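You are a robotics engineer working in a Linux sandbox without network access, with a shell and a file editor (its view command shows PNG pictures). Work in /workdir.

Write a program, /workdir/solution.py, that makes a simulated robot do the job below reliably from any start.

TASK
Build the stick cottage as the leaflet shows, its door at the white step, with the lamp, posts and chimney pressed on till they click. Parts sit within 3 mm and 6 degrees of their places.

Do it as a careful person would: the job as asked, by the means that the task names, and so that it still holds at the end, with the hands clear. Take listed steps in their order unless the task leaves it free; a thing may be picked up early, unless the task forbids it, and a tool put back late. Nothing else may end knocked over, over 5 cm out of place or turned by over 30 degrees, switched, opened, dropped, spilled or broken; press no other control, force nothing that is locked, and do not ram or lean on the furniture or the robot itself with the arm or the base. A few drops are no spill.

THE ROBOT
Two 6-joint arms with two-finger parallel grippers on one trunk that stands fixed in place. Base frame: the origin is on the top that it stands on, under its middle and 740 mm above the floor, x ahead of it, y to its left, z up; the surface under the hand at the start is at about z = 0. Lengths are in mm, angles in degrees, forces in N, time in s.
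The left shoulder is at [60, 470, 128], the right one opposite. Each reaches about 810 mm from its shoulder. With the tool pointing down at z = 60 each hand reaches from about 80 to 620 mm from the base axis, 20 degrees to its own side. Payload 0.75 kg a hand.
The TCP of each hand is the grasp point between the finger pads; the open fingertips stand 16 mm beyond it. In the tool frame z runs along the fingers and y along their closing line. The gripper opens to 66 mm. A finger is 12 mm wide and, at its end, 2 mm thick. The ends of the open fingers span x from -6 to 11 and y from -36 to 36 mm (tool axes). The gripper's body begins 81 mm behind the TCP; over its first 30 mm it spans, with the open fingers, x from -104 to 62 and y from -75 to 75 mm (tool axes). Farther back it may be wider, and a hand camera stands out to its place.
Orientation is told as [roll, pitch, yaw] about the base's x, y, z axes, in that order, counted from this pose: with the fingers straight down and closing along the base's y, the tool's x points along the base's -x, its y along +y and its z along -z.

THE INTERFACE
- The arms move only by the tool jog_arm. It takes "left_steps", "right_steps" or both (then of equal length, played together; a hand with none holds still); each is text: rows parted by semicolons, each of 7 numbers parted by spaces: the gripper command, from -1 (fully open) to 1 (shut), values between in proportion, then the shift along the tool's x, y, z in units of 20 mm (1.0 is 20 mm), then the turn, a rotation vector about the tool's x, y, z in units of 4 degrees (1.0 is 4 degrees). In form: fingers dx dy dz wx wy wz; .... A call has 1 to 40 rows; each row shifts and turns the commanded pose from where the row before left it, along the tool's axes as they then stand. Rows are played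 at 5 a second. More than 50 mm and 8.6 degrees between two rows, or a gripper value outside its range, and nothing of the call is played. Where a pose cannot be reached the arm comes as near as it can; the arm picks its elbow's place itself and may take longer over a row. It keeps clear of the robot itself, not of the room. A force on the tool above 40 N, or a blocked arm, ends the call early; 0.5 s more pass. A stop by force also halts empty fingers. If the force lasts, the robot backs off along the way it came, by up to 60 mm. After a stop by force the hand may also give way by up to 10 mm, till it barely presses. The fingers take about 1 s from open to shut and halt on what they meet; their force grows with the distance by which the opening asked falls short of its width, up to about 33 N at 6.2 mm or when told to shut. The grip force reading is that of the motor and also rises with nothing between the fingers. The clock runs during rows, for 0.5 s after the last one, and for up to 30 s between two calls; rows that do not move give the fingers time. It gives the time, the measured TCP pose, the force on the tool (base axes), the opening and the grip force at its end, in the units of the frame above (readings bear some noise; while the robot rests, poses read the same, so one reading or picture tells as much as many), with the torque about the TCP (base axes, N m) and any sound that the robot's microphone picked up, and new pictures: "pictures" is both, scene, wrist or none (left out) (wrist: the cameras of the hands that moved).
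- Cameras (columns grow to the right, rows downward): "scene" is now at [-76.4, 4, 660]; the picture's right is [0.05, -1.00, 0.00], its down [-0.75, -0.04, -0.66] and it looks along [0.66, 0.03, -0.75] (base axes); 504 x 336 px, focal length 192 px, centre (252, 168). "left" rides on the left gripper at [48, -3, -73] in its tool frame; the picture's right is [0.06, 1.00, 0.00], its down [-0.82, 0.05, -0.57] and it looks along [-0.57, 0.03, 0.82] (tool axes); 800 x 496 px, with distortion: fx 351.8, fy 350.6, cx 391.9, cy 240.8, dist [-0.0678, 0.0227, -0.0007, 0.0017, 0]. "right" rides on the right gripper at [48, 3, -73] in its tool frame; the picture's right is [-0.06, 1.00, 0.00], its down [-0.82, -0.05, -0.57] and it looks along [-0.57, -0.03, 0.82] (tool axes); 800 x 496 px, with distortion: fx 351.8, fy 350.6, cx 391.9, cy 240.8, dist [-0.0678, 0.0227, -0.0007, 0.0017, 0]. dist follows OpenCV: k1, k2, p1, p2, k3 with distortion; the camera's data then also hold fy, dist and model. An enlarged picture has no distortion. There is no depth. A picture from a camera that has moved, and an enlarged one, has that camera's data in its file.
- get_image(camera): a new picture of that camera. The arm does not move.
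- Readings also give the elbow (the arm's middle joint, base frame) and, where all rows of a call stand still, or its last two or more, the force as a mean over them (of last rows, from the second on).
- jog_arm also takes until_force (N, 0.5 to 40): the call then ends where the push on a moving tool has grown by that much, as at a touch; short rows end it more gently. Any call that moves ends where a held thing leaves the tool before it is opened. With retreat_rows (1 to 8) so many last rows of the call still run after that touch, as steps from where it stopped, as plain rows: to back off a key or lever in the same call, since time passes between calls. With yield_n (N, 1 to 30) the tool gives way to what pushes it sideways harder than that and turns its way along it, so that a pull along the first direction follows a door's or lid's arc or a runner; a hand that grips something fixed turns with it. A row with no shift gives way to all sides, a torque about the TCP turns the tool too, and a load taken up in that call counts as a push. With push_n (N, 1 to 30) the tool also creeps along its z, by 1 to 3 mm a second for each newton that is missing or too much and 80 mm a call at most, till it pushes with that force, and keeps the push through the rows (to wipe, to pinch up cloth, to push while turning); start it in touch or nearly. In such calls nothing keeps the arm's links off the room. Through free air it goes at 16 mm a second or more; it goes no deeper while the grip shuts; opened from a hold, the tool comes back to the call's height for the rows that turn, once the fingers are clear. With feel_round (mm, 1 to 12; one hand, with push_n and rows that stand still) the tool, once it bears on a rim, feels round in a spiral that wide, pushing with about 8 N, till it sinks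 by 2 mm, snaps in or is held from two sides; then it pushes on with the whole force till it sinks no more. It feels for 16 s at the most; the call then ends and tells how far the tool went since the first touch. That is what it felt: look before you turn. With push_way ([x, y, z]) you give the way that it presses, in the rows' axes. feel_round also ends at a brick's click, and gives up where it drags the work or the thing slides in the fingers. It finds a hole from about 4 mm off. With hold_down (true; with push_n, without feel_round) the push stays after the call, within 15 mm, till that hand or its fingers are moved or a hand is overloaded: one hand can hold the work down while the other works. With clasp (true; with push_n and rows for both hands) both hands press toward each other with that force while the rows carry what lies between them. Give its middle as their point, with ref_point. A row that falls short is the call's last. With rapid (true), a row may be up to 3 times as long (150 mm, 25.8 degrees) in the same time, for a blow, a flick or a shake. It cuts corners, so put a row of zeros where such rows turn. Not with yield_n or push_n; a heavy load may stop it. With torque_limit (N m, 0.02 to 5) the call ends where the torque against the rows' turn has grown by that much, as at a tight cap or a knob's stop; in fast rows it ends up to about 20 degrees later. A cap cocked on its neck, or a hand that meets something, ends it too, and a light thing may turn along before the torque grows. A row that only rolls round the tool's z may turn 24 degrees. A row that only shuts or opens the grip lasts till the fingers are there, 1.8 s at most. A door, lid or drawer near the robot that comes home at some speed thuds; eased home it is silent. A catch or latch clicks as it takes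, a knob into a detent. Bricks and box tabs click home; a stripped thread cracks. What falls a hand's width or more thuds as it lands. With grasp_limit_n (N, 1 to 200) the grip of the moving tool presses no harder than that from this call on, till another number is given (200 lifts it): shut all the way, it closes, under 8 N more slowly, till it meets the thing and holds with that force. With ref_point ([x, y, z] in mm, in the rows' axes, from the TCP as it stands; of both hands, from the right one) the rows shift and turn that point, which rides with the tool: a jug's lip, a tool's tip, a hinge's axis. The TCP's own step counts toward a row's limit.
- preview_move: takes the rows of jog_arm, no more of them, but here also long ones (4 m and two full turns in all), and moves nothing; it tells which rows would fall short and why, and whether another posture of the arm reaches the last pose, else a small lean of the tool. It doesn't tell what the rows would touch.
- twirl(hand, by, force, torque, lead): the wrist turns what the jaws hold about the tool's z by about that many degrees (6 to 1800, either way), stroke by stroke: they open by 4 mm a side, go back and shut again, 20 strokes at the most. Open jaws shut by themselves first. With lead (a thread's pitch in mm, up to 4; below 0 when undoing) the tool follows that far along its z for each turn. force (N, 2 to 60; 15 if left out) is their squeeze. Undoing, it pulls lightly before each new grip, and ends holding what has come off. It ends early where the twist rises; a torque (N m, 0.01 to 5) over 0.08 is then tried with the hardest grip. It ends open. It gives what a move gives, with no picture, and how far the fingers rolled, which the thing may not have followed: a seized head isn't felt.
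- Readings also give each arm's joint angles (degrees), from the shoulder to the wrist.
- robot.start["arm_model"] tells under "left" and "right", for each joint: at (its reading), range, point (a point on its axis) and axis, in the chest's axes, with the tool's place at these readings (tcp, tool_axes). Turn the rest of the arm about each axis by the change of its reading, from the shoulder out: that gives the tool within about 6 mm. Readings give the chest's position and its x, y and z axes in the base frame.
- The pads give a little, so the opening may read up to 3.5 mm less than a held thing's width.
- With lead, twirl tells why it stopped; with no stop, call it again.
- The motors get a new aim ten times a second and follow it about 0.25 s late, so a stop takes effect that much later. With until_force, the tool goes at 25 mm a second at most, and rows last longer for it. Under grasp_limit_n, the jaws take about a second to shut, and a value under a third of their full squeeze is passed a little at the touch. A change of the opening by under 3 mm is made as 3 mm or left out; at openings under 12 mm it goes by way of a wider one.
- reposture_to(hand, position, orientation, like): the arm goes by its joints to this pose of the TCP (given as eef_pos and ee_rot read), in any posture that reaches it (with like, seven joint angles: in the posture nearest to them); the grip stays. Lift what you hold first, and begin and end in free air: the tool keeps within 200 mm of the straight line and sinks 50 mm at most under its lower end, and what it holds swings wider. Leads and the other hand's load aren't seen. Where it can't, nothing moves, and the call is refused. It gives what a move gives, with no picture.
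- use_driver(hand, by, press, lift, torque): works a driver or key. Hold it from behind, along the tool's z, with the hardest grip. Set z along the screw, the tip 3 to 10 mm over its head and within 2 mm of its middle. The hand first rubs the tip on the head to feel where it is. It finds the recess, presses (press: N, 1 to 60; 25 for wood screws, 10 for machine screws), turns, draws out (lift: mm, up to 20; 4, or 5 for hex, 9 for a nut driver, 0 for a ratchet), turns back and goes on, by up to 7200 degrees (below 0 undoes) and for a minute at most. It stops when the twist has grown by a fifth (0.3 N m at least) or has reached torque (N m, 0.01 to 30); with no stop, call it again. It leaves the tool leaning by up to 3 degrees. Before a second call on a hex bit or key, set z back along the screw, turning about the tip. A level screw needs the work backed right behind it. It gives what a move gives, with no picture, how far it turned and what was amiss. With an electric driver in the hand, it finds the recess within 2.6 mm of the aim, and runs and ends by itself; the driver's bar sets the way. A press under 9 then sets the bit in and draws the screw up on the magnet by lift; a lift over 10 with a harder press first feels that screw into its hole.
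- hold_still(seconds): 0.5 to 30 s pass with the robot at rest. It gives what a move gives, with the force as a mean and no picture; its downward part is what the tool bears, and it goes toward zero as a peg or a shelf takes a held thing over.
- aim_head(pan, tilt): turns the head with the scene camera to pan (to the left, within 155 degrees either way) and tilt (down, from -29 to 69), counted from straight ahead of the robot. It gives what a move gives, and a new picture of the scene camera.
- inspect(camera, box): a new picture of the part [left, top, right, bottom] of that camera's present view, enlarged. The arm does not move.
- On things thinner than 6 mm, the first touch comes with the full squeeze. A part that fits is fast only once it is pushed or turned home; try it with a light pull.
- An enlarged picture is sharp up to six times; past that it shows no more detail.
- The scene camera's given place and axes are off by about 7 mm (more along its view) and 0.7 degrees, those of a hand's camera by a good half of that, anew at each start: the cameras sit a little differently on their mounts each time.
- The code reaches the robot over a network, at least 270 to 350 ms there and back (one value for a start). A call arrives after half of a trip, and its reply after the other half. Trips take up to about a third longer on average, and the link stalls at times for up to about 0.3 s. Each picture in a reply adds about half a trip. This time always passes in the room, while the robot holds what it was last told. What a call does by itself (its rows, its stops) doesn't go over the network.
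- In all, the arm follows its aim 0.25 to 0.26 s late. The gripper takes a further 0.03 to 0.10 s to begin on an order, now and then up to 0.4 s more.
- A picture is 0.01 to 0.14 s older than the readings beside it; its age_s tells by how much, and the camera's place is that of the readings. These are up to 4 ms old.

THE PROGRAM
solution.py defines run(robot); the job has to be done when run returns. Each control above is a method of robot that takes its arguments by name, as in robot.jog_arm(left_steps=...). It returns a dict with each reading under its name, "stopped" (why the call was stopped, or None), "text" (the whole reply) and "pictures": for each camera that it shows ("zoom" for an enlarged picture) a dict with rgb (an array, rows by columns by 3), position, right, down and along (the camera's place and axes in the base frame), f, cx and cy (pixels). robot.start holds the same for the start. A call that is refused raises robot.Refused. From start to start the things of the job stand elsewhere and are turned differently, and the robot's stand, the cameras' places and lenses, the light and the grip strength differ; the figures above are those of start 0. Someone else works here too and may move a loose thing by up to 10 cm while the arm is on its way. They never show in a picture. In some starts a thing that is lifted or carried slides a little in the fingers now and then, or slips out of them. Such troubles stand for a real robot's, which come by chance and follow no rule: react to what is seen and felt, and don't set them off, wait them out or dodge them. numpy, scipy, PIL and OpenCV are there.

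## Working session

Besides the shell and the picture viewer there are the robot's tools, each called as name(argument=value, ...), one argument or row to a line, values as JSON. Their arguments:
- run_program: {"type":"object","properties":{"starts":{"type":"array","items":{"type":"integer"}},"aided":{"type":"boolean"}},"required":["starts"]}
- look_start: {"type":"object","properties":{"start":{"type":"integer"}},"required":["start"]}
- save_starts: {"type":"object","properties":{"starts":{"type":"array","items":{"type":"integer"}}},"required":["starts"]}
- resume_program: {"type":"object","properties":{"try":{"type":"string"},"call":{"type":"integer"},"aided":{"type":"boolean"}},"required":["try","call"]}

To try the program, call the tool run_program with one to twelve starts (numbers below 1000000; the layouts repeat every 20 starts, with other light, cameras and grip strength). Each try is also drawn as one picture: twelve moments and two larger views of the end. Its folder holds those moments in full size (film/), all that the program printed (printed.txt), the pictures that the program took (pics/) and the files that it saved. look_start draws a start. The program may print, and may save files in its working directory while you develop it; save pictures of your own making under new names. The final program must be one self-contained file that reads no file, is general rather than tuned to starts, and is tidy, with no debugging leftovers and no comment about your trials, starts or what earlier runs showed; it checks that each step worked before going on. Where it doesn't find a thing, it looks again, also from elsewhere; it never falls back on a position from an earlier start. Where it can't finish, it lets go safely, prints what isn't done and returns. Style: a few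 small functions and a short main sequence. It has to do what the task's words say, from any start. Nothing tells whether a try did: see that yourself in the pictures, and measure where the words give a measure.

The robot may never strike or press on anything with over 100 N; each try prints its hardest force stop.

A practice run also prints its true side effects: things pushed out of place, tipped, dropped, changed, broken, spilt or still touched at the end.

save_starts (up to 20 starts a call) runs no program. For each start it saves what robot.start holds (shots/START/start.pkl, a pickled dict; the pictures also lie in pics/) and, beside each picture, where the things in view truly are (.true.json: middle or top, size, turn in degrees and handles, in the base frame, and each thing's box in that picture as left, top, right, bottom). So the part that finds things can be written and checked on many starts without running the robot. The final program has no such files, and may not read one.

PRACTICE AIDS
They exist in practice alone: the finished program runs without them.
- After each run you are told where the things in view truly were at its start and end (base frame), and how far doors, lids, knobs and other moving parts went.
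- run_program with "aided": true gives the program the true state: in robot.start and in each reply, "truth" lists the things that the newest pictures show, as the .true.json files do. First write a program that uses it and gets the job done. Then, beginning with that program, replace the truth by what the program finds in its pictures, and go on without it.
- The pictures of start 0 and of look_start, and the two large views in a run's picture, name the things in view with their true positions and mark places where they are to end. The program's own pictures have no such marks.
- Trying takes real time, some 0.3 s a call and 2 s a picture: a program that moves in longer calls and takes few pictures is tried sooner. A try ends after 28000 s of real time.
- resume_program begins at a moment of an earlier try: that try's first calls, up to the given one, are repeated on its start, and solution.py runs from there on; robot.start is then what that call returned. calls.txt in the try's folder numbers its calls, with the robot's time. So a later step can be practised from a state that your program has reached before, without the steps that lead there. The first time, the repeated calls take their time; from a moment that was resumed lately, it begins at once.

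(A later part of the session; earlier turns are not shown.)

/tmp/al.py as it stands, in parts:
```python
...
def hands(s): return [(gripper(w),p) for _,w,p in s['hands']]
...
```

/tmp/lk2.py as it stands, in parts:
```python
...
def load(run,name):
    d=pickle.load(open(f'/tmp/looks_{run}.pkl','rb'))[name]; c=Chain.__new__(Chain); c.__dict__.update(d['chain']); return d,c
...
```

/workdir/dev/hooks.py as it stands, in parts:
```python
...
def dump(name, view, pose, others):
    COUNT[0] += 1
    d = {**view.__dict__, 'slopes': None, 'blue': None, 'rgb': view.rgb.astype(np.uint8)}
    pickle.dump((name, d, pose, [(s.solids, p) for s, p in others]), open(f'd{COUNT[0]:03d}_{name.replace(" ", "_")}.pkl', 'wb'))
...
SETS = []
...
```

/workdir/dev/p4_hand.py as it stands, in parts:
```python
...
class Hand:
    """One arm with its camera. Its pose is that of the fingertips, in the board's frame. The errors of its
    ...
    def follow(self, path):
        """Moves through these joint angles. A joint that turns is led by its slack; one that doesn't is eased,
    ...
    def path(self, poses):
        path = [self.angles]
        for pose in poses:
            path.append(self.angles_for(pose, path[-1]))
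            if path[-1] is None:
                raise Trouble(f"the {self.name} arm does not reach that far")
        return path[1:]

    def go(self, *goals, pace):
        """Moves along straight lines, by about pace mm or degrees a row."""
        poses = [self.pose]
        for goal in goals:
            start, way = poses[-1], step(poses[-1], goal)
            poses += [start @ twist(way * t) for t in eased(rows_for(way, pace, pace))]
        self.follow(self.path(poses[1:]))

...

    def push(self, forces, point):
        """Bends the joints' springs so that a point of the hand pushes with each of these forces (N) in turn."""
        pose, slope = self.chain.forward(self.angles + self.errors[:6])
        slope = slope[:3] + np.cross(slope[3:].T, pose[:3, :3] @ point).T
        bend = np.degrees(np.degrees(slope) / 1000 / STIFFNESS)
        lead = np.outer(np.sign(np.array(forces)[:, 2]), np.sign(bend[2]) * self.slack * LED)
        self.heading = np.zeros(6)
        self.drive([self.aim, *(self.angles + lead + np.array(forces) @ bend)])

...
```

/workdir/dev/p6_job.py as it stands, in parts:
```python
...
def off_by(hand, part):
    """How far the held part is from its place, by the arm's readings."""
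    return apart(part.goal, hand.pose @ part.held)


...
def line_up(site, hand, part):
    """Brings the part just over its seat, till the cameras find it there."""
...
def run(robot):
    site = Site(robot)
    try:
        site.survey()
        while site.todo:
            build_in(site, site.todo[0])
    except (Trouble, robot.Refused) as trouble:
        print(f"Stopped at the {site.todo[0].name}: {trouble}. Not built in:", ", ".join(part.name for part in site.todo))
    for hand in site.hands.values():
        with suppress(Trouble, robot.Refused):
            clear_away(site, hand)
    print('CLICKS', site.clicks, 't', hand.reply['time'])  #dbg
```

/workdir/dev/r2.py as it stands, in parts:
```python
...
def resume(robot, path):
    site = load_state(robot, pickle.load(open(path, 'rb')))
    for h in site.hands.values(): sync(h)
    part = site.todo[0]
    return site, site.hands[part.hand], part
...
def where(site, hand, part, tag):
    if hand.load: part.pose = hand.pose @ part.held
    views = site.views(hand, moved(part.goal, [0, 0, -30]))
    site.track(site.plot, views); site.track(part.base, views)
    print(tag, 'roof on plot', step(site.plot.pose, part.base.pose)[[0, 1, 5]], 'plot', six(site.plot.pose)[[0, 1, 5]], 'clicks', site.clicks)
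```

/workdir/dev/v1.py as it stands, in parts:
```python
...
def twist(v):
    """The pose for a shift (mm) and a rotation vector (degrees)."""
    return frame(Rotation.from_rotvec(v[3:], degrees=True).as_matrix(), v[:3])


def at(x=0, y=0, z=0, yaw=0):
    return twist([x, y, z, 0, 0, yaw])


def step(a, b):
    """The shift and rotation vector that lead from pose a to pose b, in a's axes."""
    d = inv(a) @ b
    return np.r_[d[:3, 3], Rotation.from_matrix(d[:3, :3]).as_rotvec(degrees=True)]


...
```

resume_program(
  try="041_start2012",
  call=419,
  aided=true,
)

```text
start 2012: the program ran to its end; ended at 1111 s after 146 calls; force stops 0; side effects: ct chimney is still touched; picture: runs/043_start2012/film.png
truly, at the start (base frame, mm): cottage plot middle [367.0, 64.0, 29.0], turned -89.0 degrees; plain wall middle [422.0, 371.0, 54.0], turned 1.0 degrees; window wall middle [306.0, 308.0, 54.0], turned 1.0 degrees; window wall middle [437.0, -249.0, 54.0], turned 1.0 degrees; door wall middle [320.0, -252.0, 54.0], turned 1.0 degrees; cottage roof middle [417.0, -129.0, 50.0], turned -89.0 degrees; battery puck lamp middle [281.0, -88.0, 32.0], turned -89.0 degrees; grooved post middle [319.0, 188.0, 59.0], turned -89.0 degrees; grooved post middle [409.0, 191.0, 59.0], turned -89.0 degrees; grooved post middle [318.0, 243.0, 59.0], turned -89.0 degrees; grooved post middle [408.0, 246.0, 59.0], turned -89.0 degrees; chimney stack middle [283.0, -173.0, 34.0], turned -89.0 degrees; blue craft board middle [367.0, 64.0, 16.0], turned -89.0 degrees; stick cottage leaflet middle [646.0, 58.0, 133.0], turned -89.0 degrees
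truly, at the end (base frame, mm): cottage plot middle [360.0, 64.0, 29.0], turned -87.0 degrees; window wall middle [357.0, 109.0, 68.0], turned 3.0 degrees; window wall middle [362.0, 19.0, 68.0], turned 3.0 degrees; door wall middle [315.0, 63.0, 68.0], turned 93.0 degrees; cottage roof middle [359.0, 63.0, 125.0], turned -87.0 degrees; battery puck lamp middle [360.0, 64.0, 46.0], turned -84.0 degrees; grooved post middle [317.0, 17.0, 63.0], turned -87.0 degrees; grooved post middle [407.0, 22.0, 63.0], turned -88.0 degrees; grooved post middle [313.0, 107.0, 63.0], turned -87.0 degrees; grooved post middle [403.0, 112.0, 63.0], turned -88.0 degrees; chimney stack middle [359.0, 31.0, 176.0], turned -86.0 degrees; blue craft board middle [367.0, 65.0, 16.0], turned -89.0 degrees; stick cottage leaflet middle [646.0, 58.0, 133.0], turned -89.0 degrees
.5 [ 0.27  0.47  7.99  0.75 -0.8   0.84] joint miss [-0.08 -0.44  0.25  0.31 -0.32 -0.6 ] moved [-0.08 -0.61  2.38  0.45 -2.21 -1.13] [ 0. -1.  1.  1. -1. -1.]
     plot roof [-8.45 -1.1   1.21] 1 0.76
     held change [ 0.01  0.29 -0.02  0.26 -0.01 -0.29] 0.87 5
   by sight   [ 0.59  0.42 -2.88 -0.33  0.32 -0.49]
   by reading [-1.55 -1.14 -1.97 -0.23  0.14 -0.16]
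   by reading [-0.26 -0.69 -1.47 -0.14 -0.05 -0.14]
     plot roof [-8.56 -1.02  1.11] 1 0.74
     held change [-0.    0.07 -0.31 -0.47 -0.03  0.35] 0.81 5
   by sight   [-0.38 -0.65 -0.96  0.32  0.02 -0.57]
TRIAL [ 0.4  -0.05 13.96 -0.32 -0.02  0.57] head [ 1. -1.  1.  1. -1. -1.]
    to 4.5 [ 0.28 -0.03  7.58  0.26 -0.59  0.36] joint miss [ 0.09 -0.86  1.06 -0.15 -1.04  0.03] moved [ 0.09 -1.06  3.22 -0.02 -2.94 -0.5 ] [ 0. -1.  1.  1. -1. -1.]
     plot roof [-8.51 -1.17  1.22] 1 0.74
     held change [ 0.04 -0.19  0.42  0.47  0.02 -0.45] 0.86 5
   by sight   [ 0.98  2.15 -4.27  0.04 -0.02  0.29]
   by reading [-0.45 -2.68 -1.85 -0.24  0.35 -0.15]
   by reading [ 0.24  0.73 -3.06 -0.24  0.35 -0.05]
   by reading [-0.07 -0.29  0.24 -0.34  0.45 -0.12]
     plot roof [-8.55 -1.22  1.16] 1 0.75
     held change [-0.05 -0.21  0.13  0.09  0.04  0.17] 0.88 5
   by sight   [-0.11 -0.11  0.02 -0.41  0.4  -0.36]
TRIAL [ 0.12 -0.09 12.98  0.41 -0.4   0.36] head [ 1. -1.  1.  1. -1. -1.]
    to 4.5 [ 0.05  0.12  8.08  0.5  -0.58  0.59] joint miss [ 0.03 -0.04 -0.59 -0.06  0.49 -0.09] moved [ 0.03 -0.19  1.29  0.07 -1.18 -0.55] [ 0. -1.  1.  1. -1. -1.]
     plot roof [-8.54 -1.14  1.2 ] 1 0.74
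     held change [ 0.09  0.02 -0.04 -0.13  0.05 -0.63] 0.84 5
   by sight   [ 0.96  1.11 -4.72  0.11  0.06  0.49]
   by reading [-0.37 -1.6  -0.58 -0.38  0.06 -0.62]
   by reading [-1.74  0.15 -1.2  -0.28  0.42 -0.26]
   by reading [-0.47  0.94 -0.7  -0.08  0.24 -0.24]
   by reading [ 1.04 -0.38  0.1  -0.38  0.25 -0.05]
   by reading [ 0.46 -0.89 -1.   -0.38  0.43 -0.17]
     plot roof [-8.48 -1.14  1.25] 1 0.76
     held change [-0.18  0.11 -0.13  0.06  0.11  0.92] 0.87 5
   by sight   [ 0.75 -0.97 -0.84 -0.44  0.31 -1.03]
TRIAL [-0.73  0.27 13.84  0.44 -0.31  1.03] head [ 1. -1.  1.  1. -1. -1.]
    to 4.5 [-1.01  0.57  8.33  0.73 -0.49  1.37] joint miss [-0.01 -0.2  -0.31  0.12  0.25 -0.3 ] moved [-0.01 -0.37  1.77  0.26 -1.6  -0.82] [ 0. -1.  1.  1. -1. -1.]
     plot plot [-7.17  0.04  1.42] 1 0.85
     plot roof [-8.59 -1.26  1.22] 1 0.74
end roof on plot [-1.44 -1.26 -0.19] plot [-7.17  0.04  1.42] clicks 5
```

```bash
cd /workdir; grep -vE "by reading|by sight|plot plot|plot roof|held change" runs/043_start2012/printed.txt | cut -c1-230
```

```text
start roof on plot [-0.91 -0.86 -1.05] plot [-6.68  0.77  1.59] clicks 5
TRIAL [ 0.04  0.38 12.21 -0.41 -0.12 -0.33] head [ 1. -1.  1.  1. -1. -1.]
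    to 10.5 [ 0.03  0.17 10.51 -0.42 -0.38  0.15] joint miss [ 0.02 -0.08  0.12 -0.05 -0.06 -0.53] moved [ 0.02 -0.12  0.52 -0.03 -0.4  -0.63] [ 0. -0.  1.  0. -1. -1.]
    to 8.5 [-0.9   0.38  9.01 -0.39  0.15 -0.4 ] joint miss [-0.   -0.02 -0.06  0.19  0.19  0.15] moved [ 0.   -0.1   0.8   0.24 -0.56 -0.06] [ 0. -0.  1.  1. -1.  1.]
    to 6.5 [ 0.1   0.4   8.21 -0.32 -0.3  -0.3 ] joint miss [ 0.03 -0.14 -0.07 -0.1   0.02  0.01] moved [ 0.03 -0.26  1.24 -0.02 -1.12 -0.31] [ 0. -0.  1. -1. -1. -1.]
    to 4.5 [ 0.38  0.93  7.8   0.2  -0.06 -0.37] joint miss [-0.15 -0.26 -0.01  0.44 -0.16 -0.13] moved [-0.15 -0.42  1.74  0.55 -1.7  -0.56] [ 0.  1.  1.  1. -1. -1.]
TRIAL [ 0.37  0.02 14.74  0.25 -0.62  0.89] head [ 1. -1.  1.  1. -1. -1.]
    to 10.5 [-0.4  -0.59  9.74  0.06 -0.53  0.95] joint miss [ 0.04 -0.04  0.17 -0.04  0.09  0.01] moved [ 0.04 -0.14  1.15  0.02 -0.76 -0.23] [ 0. -1.  1.  1. -1. -1.]
    to 8.5 [ 0.26  0.78  8.03  0.45 -0.72  0.87] joint miss [ 0.05 -0.08  0.29  0.05 -0.43 -0.05] moved [ 0.05 -0.22  1.72  0.14 -1.67 -0.4 ] [ 0. -0.  1.  1. -1. -1.]
    to 6.5 [-0.52 -0.6   7.64  0.06 -0.52  0.95] joint miss [ 0.05 -0.03 -0.22 -0.07  0.45  0.12] moved [ 0.05 -0.2   1.65  0.05 -1.19 -0.35] [ 0. -0.  1.  0. -0. -1.]
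    to 4.5 [ 0.5   0.43  7.04  0.35 -0.81  0.83] joint miss [ 0.06 -0.05 -0.37 -0.15  0.19  0.18] moved [ 0.06 -0.25  1.94  0.   -1.84 -0.4 ] [ 0. -0.  1.  1. -1. -1.]
TRIAL [ 0.04  0.27 14.12 -0.05 -0.51  0.66] head [ 1. -1.  1.  1. -1. -1.]
    to 10.5 [-1.1   0.46 10.32 -0.05 -0.5   1.17] joint miss [ 0.05 -0.01  0.05  0.16  0.09 -0.47] moved [ 0.05 -0.1   0.89  0.21 -0.64 -0.68] [ 0. -1.  1.  0. -1. -1.]
    to 8.5 [ 0.58  0.69  7.53  0.05 -0.7   0.5 ] joint miss [ 0.04 -0.07  0.33 -0.13 -0.48  0.07] moved [ 0.04 -0.19  1.62 -0.04 -1.61 -0.25] [ 0. -0.  1. -1. -1.  1.]
    to 6.5 [-0.37 -0.15  6.93 -0.25 -0.59  0.84] joint miss [ 0.06  0.01 -0.16 -0.17  0.29 -0.05] moved [ 0.06 -0.15  1.58 -0.05 -1.23 -0.49] [ 0. -0.  1.  1.  1. -1.]
    to 4.5 [ 0.34  0.13  3.62  0.16 -0.24  0.62] joint miss [-0.17 -0.02  0.27  0.39 -0.22 -0.18] moved [-0.17 -0.21  2.44  0.54 -2.13 -0.73] [-1. -0.  1.  1. -1. -1.]
TRIAL [-0.55 -0.73 13.14  0.22 -0.25  0.22] head [ 1. -1.  1.  1. -1. -1.]
    to 10.5 [-1.02 -0.89  8.75  0.11 -0.42  0.85] joint miss [ 0.03  0.    0.3   0.02 -0.14 -0.69] moved [ 0.03 -0.05  0.9   0.06 -0.67 -0.84] [ 0. -0.  1.  0. -1. -1.]
    to 8.5 [-0.11 -0.99  8.75  0.12 -0.17 -0.43] joint miss [ 0.02 -0.02 -0.04 -0.22  0.    0.72] moved [ 0.02 -0.11  1.   -0.15 -0.92  0.46] [ 0. -0.  1.  0. -1.  1.]
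    to 6.5 [-0.48 -0.63  4.74  0.31 -0.34  0.5 ] joint miss [-0.03 -0.05  0.45  0.13 -0.43 -0.46] moved [-0.03 -0.17  1.94  0.23 -1.74 -0.83] [ 0. -0.  1.  1. -1. -1.]
    to 4.5 [-1.53 -1.65  5.24  0.03  0.03  0.26] joint miss [-0.02 -0.03 -0.15  0.1   0.49  0.08] moved [-0.02 -0.18  1.77  0.23 -1.21 -0.41] [ 0. -0.  0. -1. -0.  1.]
TRIAL [-0.17 -0.23 12.8   0.5  -0.12  0.24] head [ 1. -1.  1.  1. -1. -1.]
    to 10.5 [-0.01  0.21 10.6   0.6  -0.3   0.46] joint miss [ 0.02 -0.    0.01 -0.01 -0.13 -0.26] moved [ 0.02 -0.05  0.53  0.02 -0.58 -0.39] [ 0. -0.  1.  0. -1. -1.]
    to 8.5 [-0.31 -0.29  7.1   0.4  -0.11  0.35] joint miss [ 0.02  0.06  0.14 -0.01 -0.08 -0.13] moved [ 0.02 -0.03  1.11  0.05 -0.93 -0.38] [ 0. -0.  1.  0. -1.  1.]
    to 6.5 [-0.34 -1.04  6.9   0.31 -0.02  0.09] joint miss [-0.   -0.02 -0.09 -0.11  0.28  0.23] moved [-0.   -0.14  1.31 -0.01 -0.96 -0.13] [ 0. -1.  1.  0. -1.  0.]
    to 4.5 [ 0.38  0.08  3.09  0.61 -0.13  0.06] joint miss [-0.03  0.01  0.28  0.04 -0.4   0.05] moved [-0.03 -0.13  2.11  0.16 -2.03 -0.43] [ 0. -0.  1.  1. -1. -1.]
TRIAL [-0.43 -0.41 14.02  0.29 -0.33  0.47] head [ 1. -1.  1.  1. -1. -1.]
    to 4.5 [-0.29 -0.21  4.82  0.38 -0.59  0.98] joint miss [ 0.   -0.04  0.03  0.02 -0.08 -0.57] moved [ 0.   -0.21  2.15  0.16 -1.96 -1.09] [ 0. -1.  1.  1. -1. -1.]
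TRIAL [ 0.23  0.16 14.1   0.16 -0.51  0.45] head [ 1. -1.  1.  1. -1. -1.]
    to 4.5 [ 0.27  0.47  7.99  0.75 -0.8   0.84] joint miss [-0.08 -0.44  0.25  0.31 -0.32 -0.6 ] moved [-0.08 -0.61  2.38  0.45 -2.21 -1.13] [ 0. -1.  1.  1. -1. -1.]
TRIAL [ 0.4  -0.05 13.96 -0.32 -0.02  0.57] head [ 1. -1.  1.  1. -1. -1.]
    to 4.5 [ 0.28 -0.03  7.58  0.26 -0.59  0.36] joint miss [ 0.09 -0.86  1.06 -0.15 -1.04  0.03] moved [ 0.09 -1.06  3.22 -0.02 -2.94 -0.5 ] [ 0. -1.  1.  1. -1. -1.]
TRIAL [ 0.12 -0.09 12.98  0.41 -0.4   0.36] head [ 1. -1.  1.  1. -1. -1.]
    to 4.5 [ 0.05  0.12  8.08  0.5  -0.58  0.59] joint miss [ 0.03 -0.04 -0.59 -0.06  0.49 -0.09] moved [ 0.03 -0.19  1.29  0.07 -1.18 -0.55] [ 0. -1.  1.  1. -1. -1.]
TRIAL [-0.73  0.27 13.84  0.44 -0.31  1.03] head [ 1. -1.  1.  1. -1. -1.]
    to 4.5 [-1.01  0.57  8.33  0.73 -0.49  1.37] joint miss [-0.01 -0.2  -0.31  0.12  0.25 -0.3 ] moved [-0.01 -0.37  1.77  0.26 -1.6  -0.82] [ 0. -1.  1.  1. -1. -1.]
end roof on plot [-1.44 -1.26 -0.19] plot [-7.17  0.04  1.42] clicks 5
```

```bash
cd /workdir; python3 - <<'E'
p='dev/p4_hand.py'; s=open(p).read()
s=s.replace('''    def push(self, forces, point):''','''    def wriggle(self, goal, degrees):
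        """Goes slowly to the goal while the wrist circles, so that what touches the edge of a hole slips in."""
        start, way, share = self.pose, step(self.pose, goal), np.linspace(0, 1, 37)[1:]
        circles = np.exp(9j * np.pi * share) * degrees * np.minimum(8 * np.minimum(share, 1 - share), 1)
        self.follow(self.path(start @ twist(way * t) for t in share) + np.c_[circles.real, circles.imag] @ np.eye(6)[3:5])

    def push(self, forces, point):''')
open(p,'w').write(s)
E
cat >> dev/hooks.py <<'E'
MOVES = []
_plain_play = Hand.play
def _logged_play(self, steps):
    _plain_play(self, steps)
    import sys
    f, names = sys._getframe(1), []
    while f and len(names) < 7: names.append(f.f_code.co_name); f = f.f_back
    MOVES.append((self.name, np.array(steps), self.angles, self.read, self.reply['stopped'], self.load.name if self.load else None, names, self.heading))
Hand.play = _logged_play
def save_moves(site):
    pickle.dump(dict(moves=MOVES, chains={n: h.chain.__dict__ for n, h in site.hands.items()}), open('moves.pkl', 'wb'))
    pickle.dump(SETS, open('sets.pkl', 'wb'))
E
python3 - <<'E'
p='/workdir/dev/p6_job.py'; s=open(p).read()
s=s.replace("    print('CLICKS', site.clicks, 't', hand.reply['time'])  #dbg","    print('CLICKS', site.clicks, 't', hand.reply['time']); save_moves(site)  #dbg")
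open(p,'w').write(s)
E
cat > dev/n.py <<'E'
def save_state(*a): pass
def keep(*a): pass
def run(robot):
    site, hand, part = resume(robot, '/workdir/runs/041_start2012/state_lined.pkl')
    where(site, hand, part, 'start')
    place = part.place
    for bias, deg in (((0, 0), .25), ((0, 0.6), .25), ((0.7, 0), .25), ((-0.7, 0), .25), ((0, -1), .25), ((0, 0), .25), ((0, 0), .35), ((0, 0.6), .35), ((0.7, 0), .35), ((-0.7, 0), .35), ((0, -1), .35), ((0, 0), .35)):
        part.place = at(*bias) @ place
        line_up(site, hand, part)
        part.place = place
        print('TRIAL', bias, deg, off_by(hand, part))
        hand.wriggle(at(z=4 - off_by(hand, part)[2]) @ hand.pose, deg)
        print('     end', off_by(hand, part), 'OK' if off_by(hand, part)[2] < 6.8 else '')
        hand.go(at(z=part.kind.depth + 14 - off_by(hand, part)[2]) @ hand.pose, pace=4)
    where(site, hand, part, 'end')
    save_moves(site)
E
./mk r2.py n.py
```

```text
(no output)
```

resume_program(
  try="041_start2012",
  call=419,
  aided=true,
)

```text
start 2012: the program ran to its end; ended at 1186 s after 145 calls; force stops 0; side effects: ct chimney is still touched; picture: runs/044_start2012/film.png
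truly, at the start (base frame, mm): cottage plot middle [367.0, 64.0, 29.0], turned -89.0 degrees; plain wall middle [422.0, 371.0, 54.0], turned 1.0 degrees; window wall middle [306.0, 308.0, 54.0], turned 1.0 degrees; window wall middle [437.0, -249.0, 54.0], turned 1.0 degrees; door wall middle [320.0, -252.0, 54.0], turned 1.0 degrees; cottage roof middle [417.0, -129.0, 50.0], turned -89.0 degrees; battery puck lamp middle [281.0, -88.0, 32.0], turned -89.0 degrees; grooved post middle [319.0, 188.0, 59.0], turned -89.0 degrees; grooved post middle [409.0, 191.0, 59.0], turned -89.0 degrees; grooved post middle [318.0, 243.0, 59.0], turned -89.0 degrees; grooved post middle [408.0, 246.0, 59.0], turned -89.0 degrees; chimney stack middle [283.0, -173.0, 34.0], turned -89.0 degrees; blue craft board middle [367.0, 64.0, 16.0], turned -89.0 degrees; stick cottage leaflet middle [646.0, 58.0, 133.0], turned -89.0 degrees
truly, at the end (base frame, mm): cottage plot middle [359.0, 62.0, 29.0], turned -88.0 degrees; window wall middle [357.0, 107.0, 68.0], turned 2.0 degrees; window wall middle [361.0, 17.0, 68.0], turned 2.0 degrees; door wall middle [314.0, 61.0, 68.0], turned 92.0 degrees; cottage roof middle [358.0, 61.0, 125.0], turned -88.0 degrees; battery puck lamp middle [359.0, 62.0, 46.0], turned -84.0 degrees; grooved post middle [315.0, 16.0, 63.0], turned -88.0 degrees; grooved post middle [405.0, 19.0, 63.0], turned -88.0 degrees; grooved post middle [312.0, 106.0, 63.0], turned -88.0 degrees; grooved post middle [402.0, 109.0, 63.0], turned -89.0 degrees; chimney stack middle [358.0, 28.0, 178.0], turned -86.0 degrees; blue craft board middle [367.0, 64.0, 16.0], turned -89.0 degrees; stick cottage leaflet middle [646.0, 58.0, 133.0], turned -89.0 degrees
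plot roof [-9.   -2.34  0.89] 1 0.73
     held change [ 0.06  0.06 -0.16 -0.2   0.01 -0.37] 0.82 5
   by sight   [ 1.03  0.73 -3.83  0.46  0.03  0.03]
   by reading [-0.11 -1.31 -3.71 -0.52  0.43 -0.32]
   by reading [ 0.36 -0.6  -0.01 -0.34  0.06  0.11]
     plot roof [-9.   -2.29  0.89] 1 0.75
     held change [-0.08 -0.05 -0.    0.05 -0.03  0.55] 0.88 5
   by sight   [ 0.48 -0.47  0.03 -0.38  0.11 -0.46]
TRIAL (0.7, 0) 0.35 [ 0.22  0.48 12.97  0.38 -0.11  0.46]
     end [ 0.53 -0.34  5.78  0.65 -0.75  0.9 ] OK
     plot roof [-9.07 -2.47  0.94] 1 0.77
     held change [ 0.02  0.06 -0.14 -0.17 -0.04 -0.08] 0.88 5
   by sight   [-1.56  0.48 -6.92  0.1   0.3  -0.42]
   by reading [ 0.84 -1.   -1.51 -0.31  0.15 -0.32]
   by reading [ 0.98 -0.99 -1.31 -0.51  0.06 -0.36]
   by reading [-0.17  0.26 -0.91 -0.42 -0.03 -0.  ]
     plot roof [-9.1  -2.48  0.95] 1 0.74
     held change [-0.09 -0.    0.05  0.17  0.13  0.24] 0.84 5
   by sight   [-0.13  0.25 -0.92 -0.6  -0.15 -0.24]
TRIAL (-0.7, 0) 0.35 [-0.57 -0.26 13.92  0.6   0.15  0.24]
     end [-0.42 -1.55  6.33  0.68 -0.31  0.36] OK
     plot roof [-9.59 -3.23  0.68] 1 0.76
     held change [ 0.05  0.14  0.09  0.26 -0.02 -0.23] 0.86 5
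   by sight   [ 0.92  0.88 -6.55 -0.28 -0.28 -0.4 ]
   by reading [-0.98 -2.11 -2.43 -0.56  0.11 -0.14]
   by reading [ 0.75  0.02 -1.94 -0.67 -0.07 -0.33]
     plot roof [-9.55 -3.2   0.72] 1 0.76
     held change [-0.12 -0.01  0.04  0.04  0.11  0.44] 0.86 5
   by sight   [ 0.97  0.04 -2.   -0.69 -0.17 -0.72]
   by reading [-0.03  0.15  0.09 -0.49 -0.17 -0.32]
     plot roof [-9.59 -3.1   0.67] 1 0.73
     held change [ 0.09 -0.14 -0.   -0.08 -0.18 -0.07] 0.83 5
   by sight   [-0.17  0.45  0.11 -0.41  0.01 -0.29]
TRIAL (0, -1) 0.35 [ 0.18 -1.45 12.89  0.41 -0.01  0.29]
     end [-0.98 -1.44  8.59  0.67 -0.66  0.72] 
     plot roof [-9.69 -3.35  0.63] 1 0.73
     held change [ 0.17  0.24  0.03  0.25 -0.   -0.92] 0.85 5
   by sight   [ 1.18  2.29 -4.43 -0.36  0.16  0.66]
   by reading [-0.51 -2.   -1.62 -0.36  0.06 -0.38]
   by reading [-0.75  0.22 -1.03 -0.35  0.24 -0.2 ]
     plot roof [-9.7  -3.33  0.61] 1 0.74
     held change [-0.08 -0.26 -0.12 -0.4   0.03  0.52] 0.87 5
   by sight   [-0.75  0.53 -0.86  0.04  0.23 -0.73]
TRIAL (0, 0) 0.35 [ 0.75 -0.53 13.86 -0.04 -0.23  0.73]
     end [-0.65 -1.99  9.07 -0.14 -0.31  1.1 ] 
     plot plot [-8.41 -2.21  0.68] 1 0.85
     plot roof [-9.74 -3.56  0.61] 1 0.73
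end roof on plot [-1.35 -1.33 -0.07] plot [-8.41 -2.21  0.68] clicks 5
```

```bash
cd /workdir; grep -vE "by reading|by sight|plot plot|plot roof|held change" runs/044_start2012/printed.txt | cut -c1-230
```

```text
start roof on plot [-0.91 -0.86 -1.05] plot [-6.68  0.77  1.6 ] clicks 5
TRIAL (0, 0) 0.25 [ 0.1   0.06 11.34 -0.71  0.07 -0.09]
     end [ 1.11  0.01  7.34 -0.14 -0.51  0.27] 
TRIAL (0, 0.6) 0.25 [ 0.01  0.6  13.14  0.26 -0.12  0.03]
     end [-0.41  0.73  8.14  0.84 -0.67  0.7 ] 
TRIAL (0.7, 0) 0.25 [ 1.15 -0.13 14.26  0.39 -0.39  1.13]
     end [ 0.12 -0.04  7.76  0.89 -0.49  1.41] 
TRIAL (-0.7, 0) 0.25 [-1.09  0.04 15.35  0.6  -0.11  0.19]
     end [-0.12 -0.47  6.86  0.88 -0.66  0.28] 
TRIAL (0, -1) 0.25 [-0.65 -0.77 14.03  0.29 -0.38  0.24]
     end [-0.51 -1.38  4.42  0.59 -0.47  0.73] OK
TRIAL (0, 0) 0.25 [ 0.5  -0.17 14.98  0.28 -0.3   0.37]
     end [-0.21 -0.78  7.18  0.56 -0.67  0.93] 
TRIAL (0, 0) 0.35 [-0.18  0.68 15.11  0.53 -0.22  0.67]
     end [-0.39 -0.48  7.61  0.71 -0.59  1.03] 
TRIAL (0, 0.6) 0.35 [-0.44  0.77 13.69  0.14 -0.07  0.48]
     end [ 0.36 -0.33  8.5   0.42 -0.63  0.46] 
TRIAL (0.7, 0) 0.35 [ 0.22  0.48 12.97  0.38 -0.11  0.46]
     end [ 0.53 -0.34  5.78  0.65 -0.75  0.9 ] OK
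TRIAL (-0.7, 0) 0.35 [-0.57 -0.26 13.92  0.6   0.15  0.24]
     end [-0.42 -1.55  6.33  0.68 -0.31  0.36] OK
TRIAL (0, -1) 0.35 [ 0.18 -1.45 12.89  0.41 -0.01  0.29]
     end [-0.98 -1.44  8.59  0.67 -0.66  0.72] 
TRIAL (0, 0) 0.35 [ 0.75 -0.53 13.86 -0.04 -0.23  0.73]
     end [-0.65 -1.99  9.07 -0.14 -0.31  1.1 ] 
end roof on plot [-1.35 -1.33 -0.07] plot [-8.41 -2.21  0.68] clicks 5
```

```bash
cd /workdir && ls && cat mk && cat lg && wc -l dev/p*.py dev/hooks.py && cat dev/p1_geometry.py dev/p2_shapes.py
```

```text
dev
dev_bak_0930
dev_bak_1445
dev_bak_1615
lg
mk
pics
py
runs
shots
solution.py
start0
#!/bin/bash
cd /workdir/dev; cat p1_geometry.py p2_shapes.py p3_vision.py p4_hand.py hooks.py p5_site.py p6_job.py > v1.py; cat v1.py "$@" > ../solution.py
#!/bin/bash
# condensed log
python3 - "$@" <<'P'
import sys,re
for d in sys.argv[1:]:
    print('#####',d); n=0; m=0; out=''
    for l in open(f'/workdir/runs/{d}/printed.txt'):
        l=re.sub(r'\s+',' ',l).replace('[ ','[').strip()
        if l.startswith('by reading'): n+=1; continue
        if l.startswith('by sight'): m+=1; continue
        if l.startswith('plot'):
            if float(l.split()[-1])<0.6: out+=' {'+l+'}'
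            continue
        if l.startswith('held change'):
            v=[float(x) for x in re.findall(r'-?\d+\.\d*',l)]
            if max(map(abs,v[:6]))>1.8 or v[6]<0.55: out+=' {'+l+'}'
            continue
        if n: out+=f' <{n}/{m}>'; n=m=0
        l=re.sub(r'-?\d+\.\d+',lambda x:x.group() if l.startswith(('seen','FINAL','held','plot')) and ']' not in l[x.end():] else f'{float(x.group()):.1f}',l)
        if l.startswith('====='): print(out); out=l[6:]+':'; continue
        if l.startswith('seen'): out+=' seen'+l.split(']')[1]; continue
        if l.startswith(('at grasp','in by','STATE','held [','ends')) : continue
        if l.startswith(('press','ease')):
            v=[float(x) for x in re.findall(r'-?\d+\.\d*',l)]
            out+=' p'+l.split()[1]+(f'({v[0]:.1f},{v[1]:.1f},{v[2]:.1f})' if max(map(abs,v[:3]))>2 else ''); continue
        if l.startswith('!!'): out+=' !'+re.sub(r"!! \S+ (None )?|\['heard: |'\] w.*",'',l); continue
        if l.startswith('down'):
            if 'wall' in out[:20]: out+=' '+' '.join(l.split()[:4])+']'
            continue
        if l.startswith(('in [','STIRRED')): out+=' '+' '.join(l.split()[:4])+']'; continue
        if l.startswith('FINAL'): out+=' FINAL '+l[l.index('['):]; continue
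        out+=' | '+(l[:200] if not l.startswith('held') else l.split(']')[1])
    print(out)
P
   60 dev/p1_geometry.py
   67 dev/p2_shapes.py
  270 dev/p3_vision.py
  267 dev/p4_hand.py
  197 dev/p5_site.py
  245 dev/p6_job.py
    4 dev/pic.py
   16 dev/plot.py
   87 dev/hooks.py
 1213 total
"""Builds the stick cottage: lamp, four posts, four walls, roof and chimney, in the leaflet's order.

All places are in the frame of the craft board (origin under its middle, x away from the robot, z up
from the table). The cameras find their own place from the grid printed on the board, and the parts
are measured by fitting their edges in the pictures.
"""
from contextlib import suppress
from functools import cache
from itertools import product

import cv2
import numpy as np
from numpy.linalg import inv, norm
from scipy.signal import fftconvolve
from scipy.spatial import ConvexHull
from scipy.spatial.transform import Rotation


# ---------------------------------------------------------------- poses

def frame(turn=np.eye(3), place=(0, 0, 0)):
    pose = np.eye(4)
    pose[:3, :3], pose[:3, 3] = turn, place
    return pose


def twist(v):
    """The pose for a shift (mm) and a rotation vector (degrees)."""
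    return frame(Rotation.from_rotvec(v[3:], degrees=True).as_matrix(), v[:3])


def at(x=0, y=0, z=0, yaw=0):
    return twist([x, y, z, 0, 0, yaw])


def step(a, b):
    """The shift and rotation vector that lead from pose a to pose b, in a's axes."""
    d = inv(a) @ b
    return np.r_[d[:3, 3], Rotation.from_matrix(d[:3, :3]).as_rotvec(degrees=True)]


def apart(a, b):
    """The same in the axes that both poses are given in."""
    return (step(a, b).reshape(2, 3) @ a[:3, :3].T).ravel()


def shifted(pose, change):
    """The pose shifted, and turned about its own origin, along the axes that it is given in."""
    return frame(twist(change)[:3, :3] @ pose[:3, :3], pose[:3, 3] + change[:3])


def level(pose, z):
    """The pose stood upright at this height."""
    return at(*pose[:2, 3], z, np.degrees(np.arctan2(pose[1, 0], pose[0, 0])))


def moved(pose, points):
    return np.asarray(points) @ pose[:3, :3].T + pose[:3, 3]


# ---------------------------------------------------------------- shapes

def block(x0, x1, y0, y1, z0, z1):
    return [[(x0, y0, z), (x1, y0, z), (x1, y1, z), (x0, y1, z)] for z in (z0, z1)]


def square(width, z0, z1, x=0, y=0):
    return block(x - width / 2, x + width / 2, y - width / 2, y + width / 2, z0, z1)


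def drum(*rims):
    angles = np.radians(np.arange(0, 360, 12))
    return [[(r * np.cos(a), r * np.sin(a), z) for a in angles] for r, z in rims]


class Shape:
    """Convex solids, each spanned by two rims, with points spread along their edges. Smooth ones show no edges."""

    def __init__(self, *solids, smooth=(), spacing=2.5):
        self.solids = solids = [np.array(s, float) for s in solids]
        hulls = [ConvexHull(np.reshape(s, (-1, 3))) for s in (*solids, *smooth)]
        self.corners = np.vstack([hull.points for hull in hulls])
        self.planes = [np.unique(hull.equations.round(5), axis=0) for hull in hulls]
        edges = [(a, b) for s in solids for rim in s for a, b in zip(rim, np.roll(rim, 1, 0))]
        edges += [pair for s in solids if s.shape[1] <= 4 for pair in zip(*s)]
        points, tangents = [], []
        for a, b in edges:
            count = int(np.ceil(norm(b - a) / spacing))
            points += [a + (b - a) * (i + 0.5) / count for i in range(count)]
            tangents += [(b - a) / norm(b - a)] * count
        self.points, self.tangents = np.array(points), np.array(tangents)

    def hides(self, pose, eye, points, margin=-0.2):
        """Which lines of sight from the eye to the points pass through the shape, grown by margin."""
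        eye, points = moved(inv(pose), eye), moved(inv(pose), points)
        hidden = np.zeros(len(points), bool)
        for planes in self.planes:
            rate = (points - eye) @ planes[:, :3].T + 1e-9
            cross = (margin - planes[:, 3] - planes[:, :3] @ eye) / rate
            enter, leave = np.where(rate < 0, cross, 0).max(1), np.where(rate > 0, cross, 1).min(1)
            hidden |= (0 < enter) & (enter < np.minimum(leave, 1))
        return hidden

    def gap(self, pose, points):
        """About how far the nearest of the points is from the shape; below zero inside it."""
        points = moved(inv(pose), points)
        return min((points @ planes[:, :3].T + planes[:, 3]).max(1).min() for planes in self.planes)


BOARD_HALF, BOARD_TOP = np.array([150, 370]), 19
GRID_PITCH, GRID_PHASE = 20, np.array([0, 10])
POST_RACKS = [(45, 125), (-45, 125), (45, 180), (-45, 180)]
WALL_RACKS = [(62, 305), (-55, 245), (62, -315), (-55, -315)]
RACKS = Shape(*[square(27, 19, 31, x, y) for x, y in POST_RACKS],
              *[block(x - 46, x + 46, y - 7.5, y + 7.5, 19, 31) for x, y in WALL_RACKS])
PLOT = Shape(square(132.2, 0, 13.8), block(-65.2, -50.1, -16, 16, 13.8, 17.6), spacing=4)
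LAMP = Shape(drum((20.2, 0), (20.2, 15.3)), smooth=[drum((17.3, 15.3), (11, 23.5))])
POST = Shape(square(16, 0.4, 9.6), square(8, 9.6, 79.3),
             *[square(5.5, 9.6, 79.3, x, y) for x in (-5.2, 5.2) for y in (-5.2, 5.2)])
WALL = Shape(block(-40.4, 40.4, -2, 2, 0, 70))
CHIMNEY = Shape(square(17.9, 0.2, 26), square(20.6, 26, 30), spacing=1.5)
ROOF = Shape(*[[[(side * 56.8, y, 9.5), (side * 55.7, y, 7.9), (0, y, 45), (0, y, 47.4)] for y in (-56.8, 56.8)]
               for side in (-1, 1)],
             [[(-52.5, y, 9.3), (52.5, y, 9.3), (0, y, 45.4)] for y in (-52.9, 52.9)],
             block(-3, 3, -19, 55.3, 41, 61), square(24, 35, 51, 0, -31), square(7.1, 51, 60, 0, -31))
```

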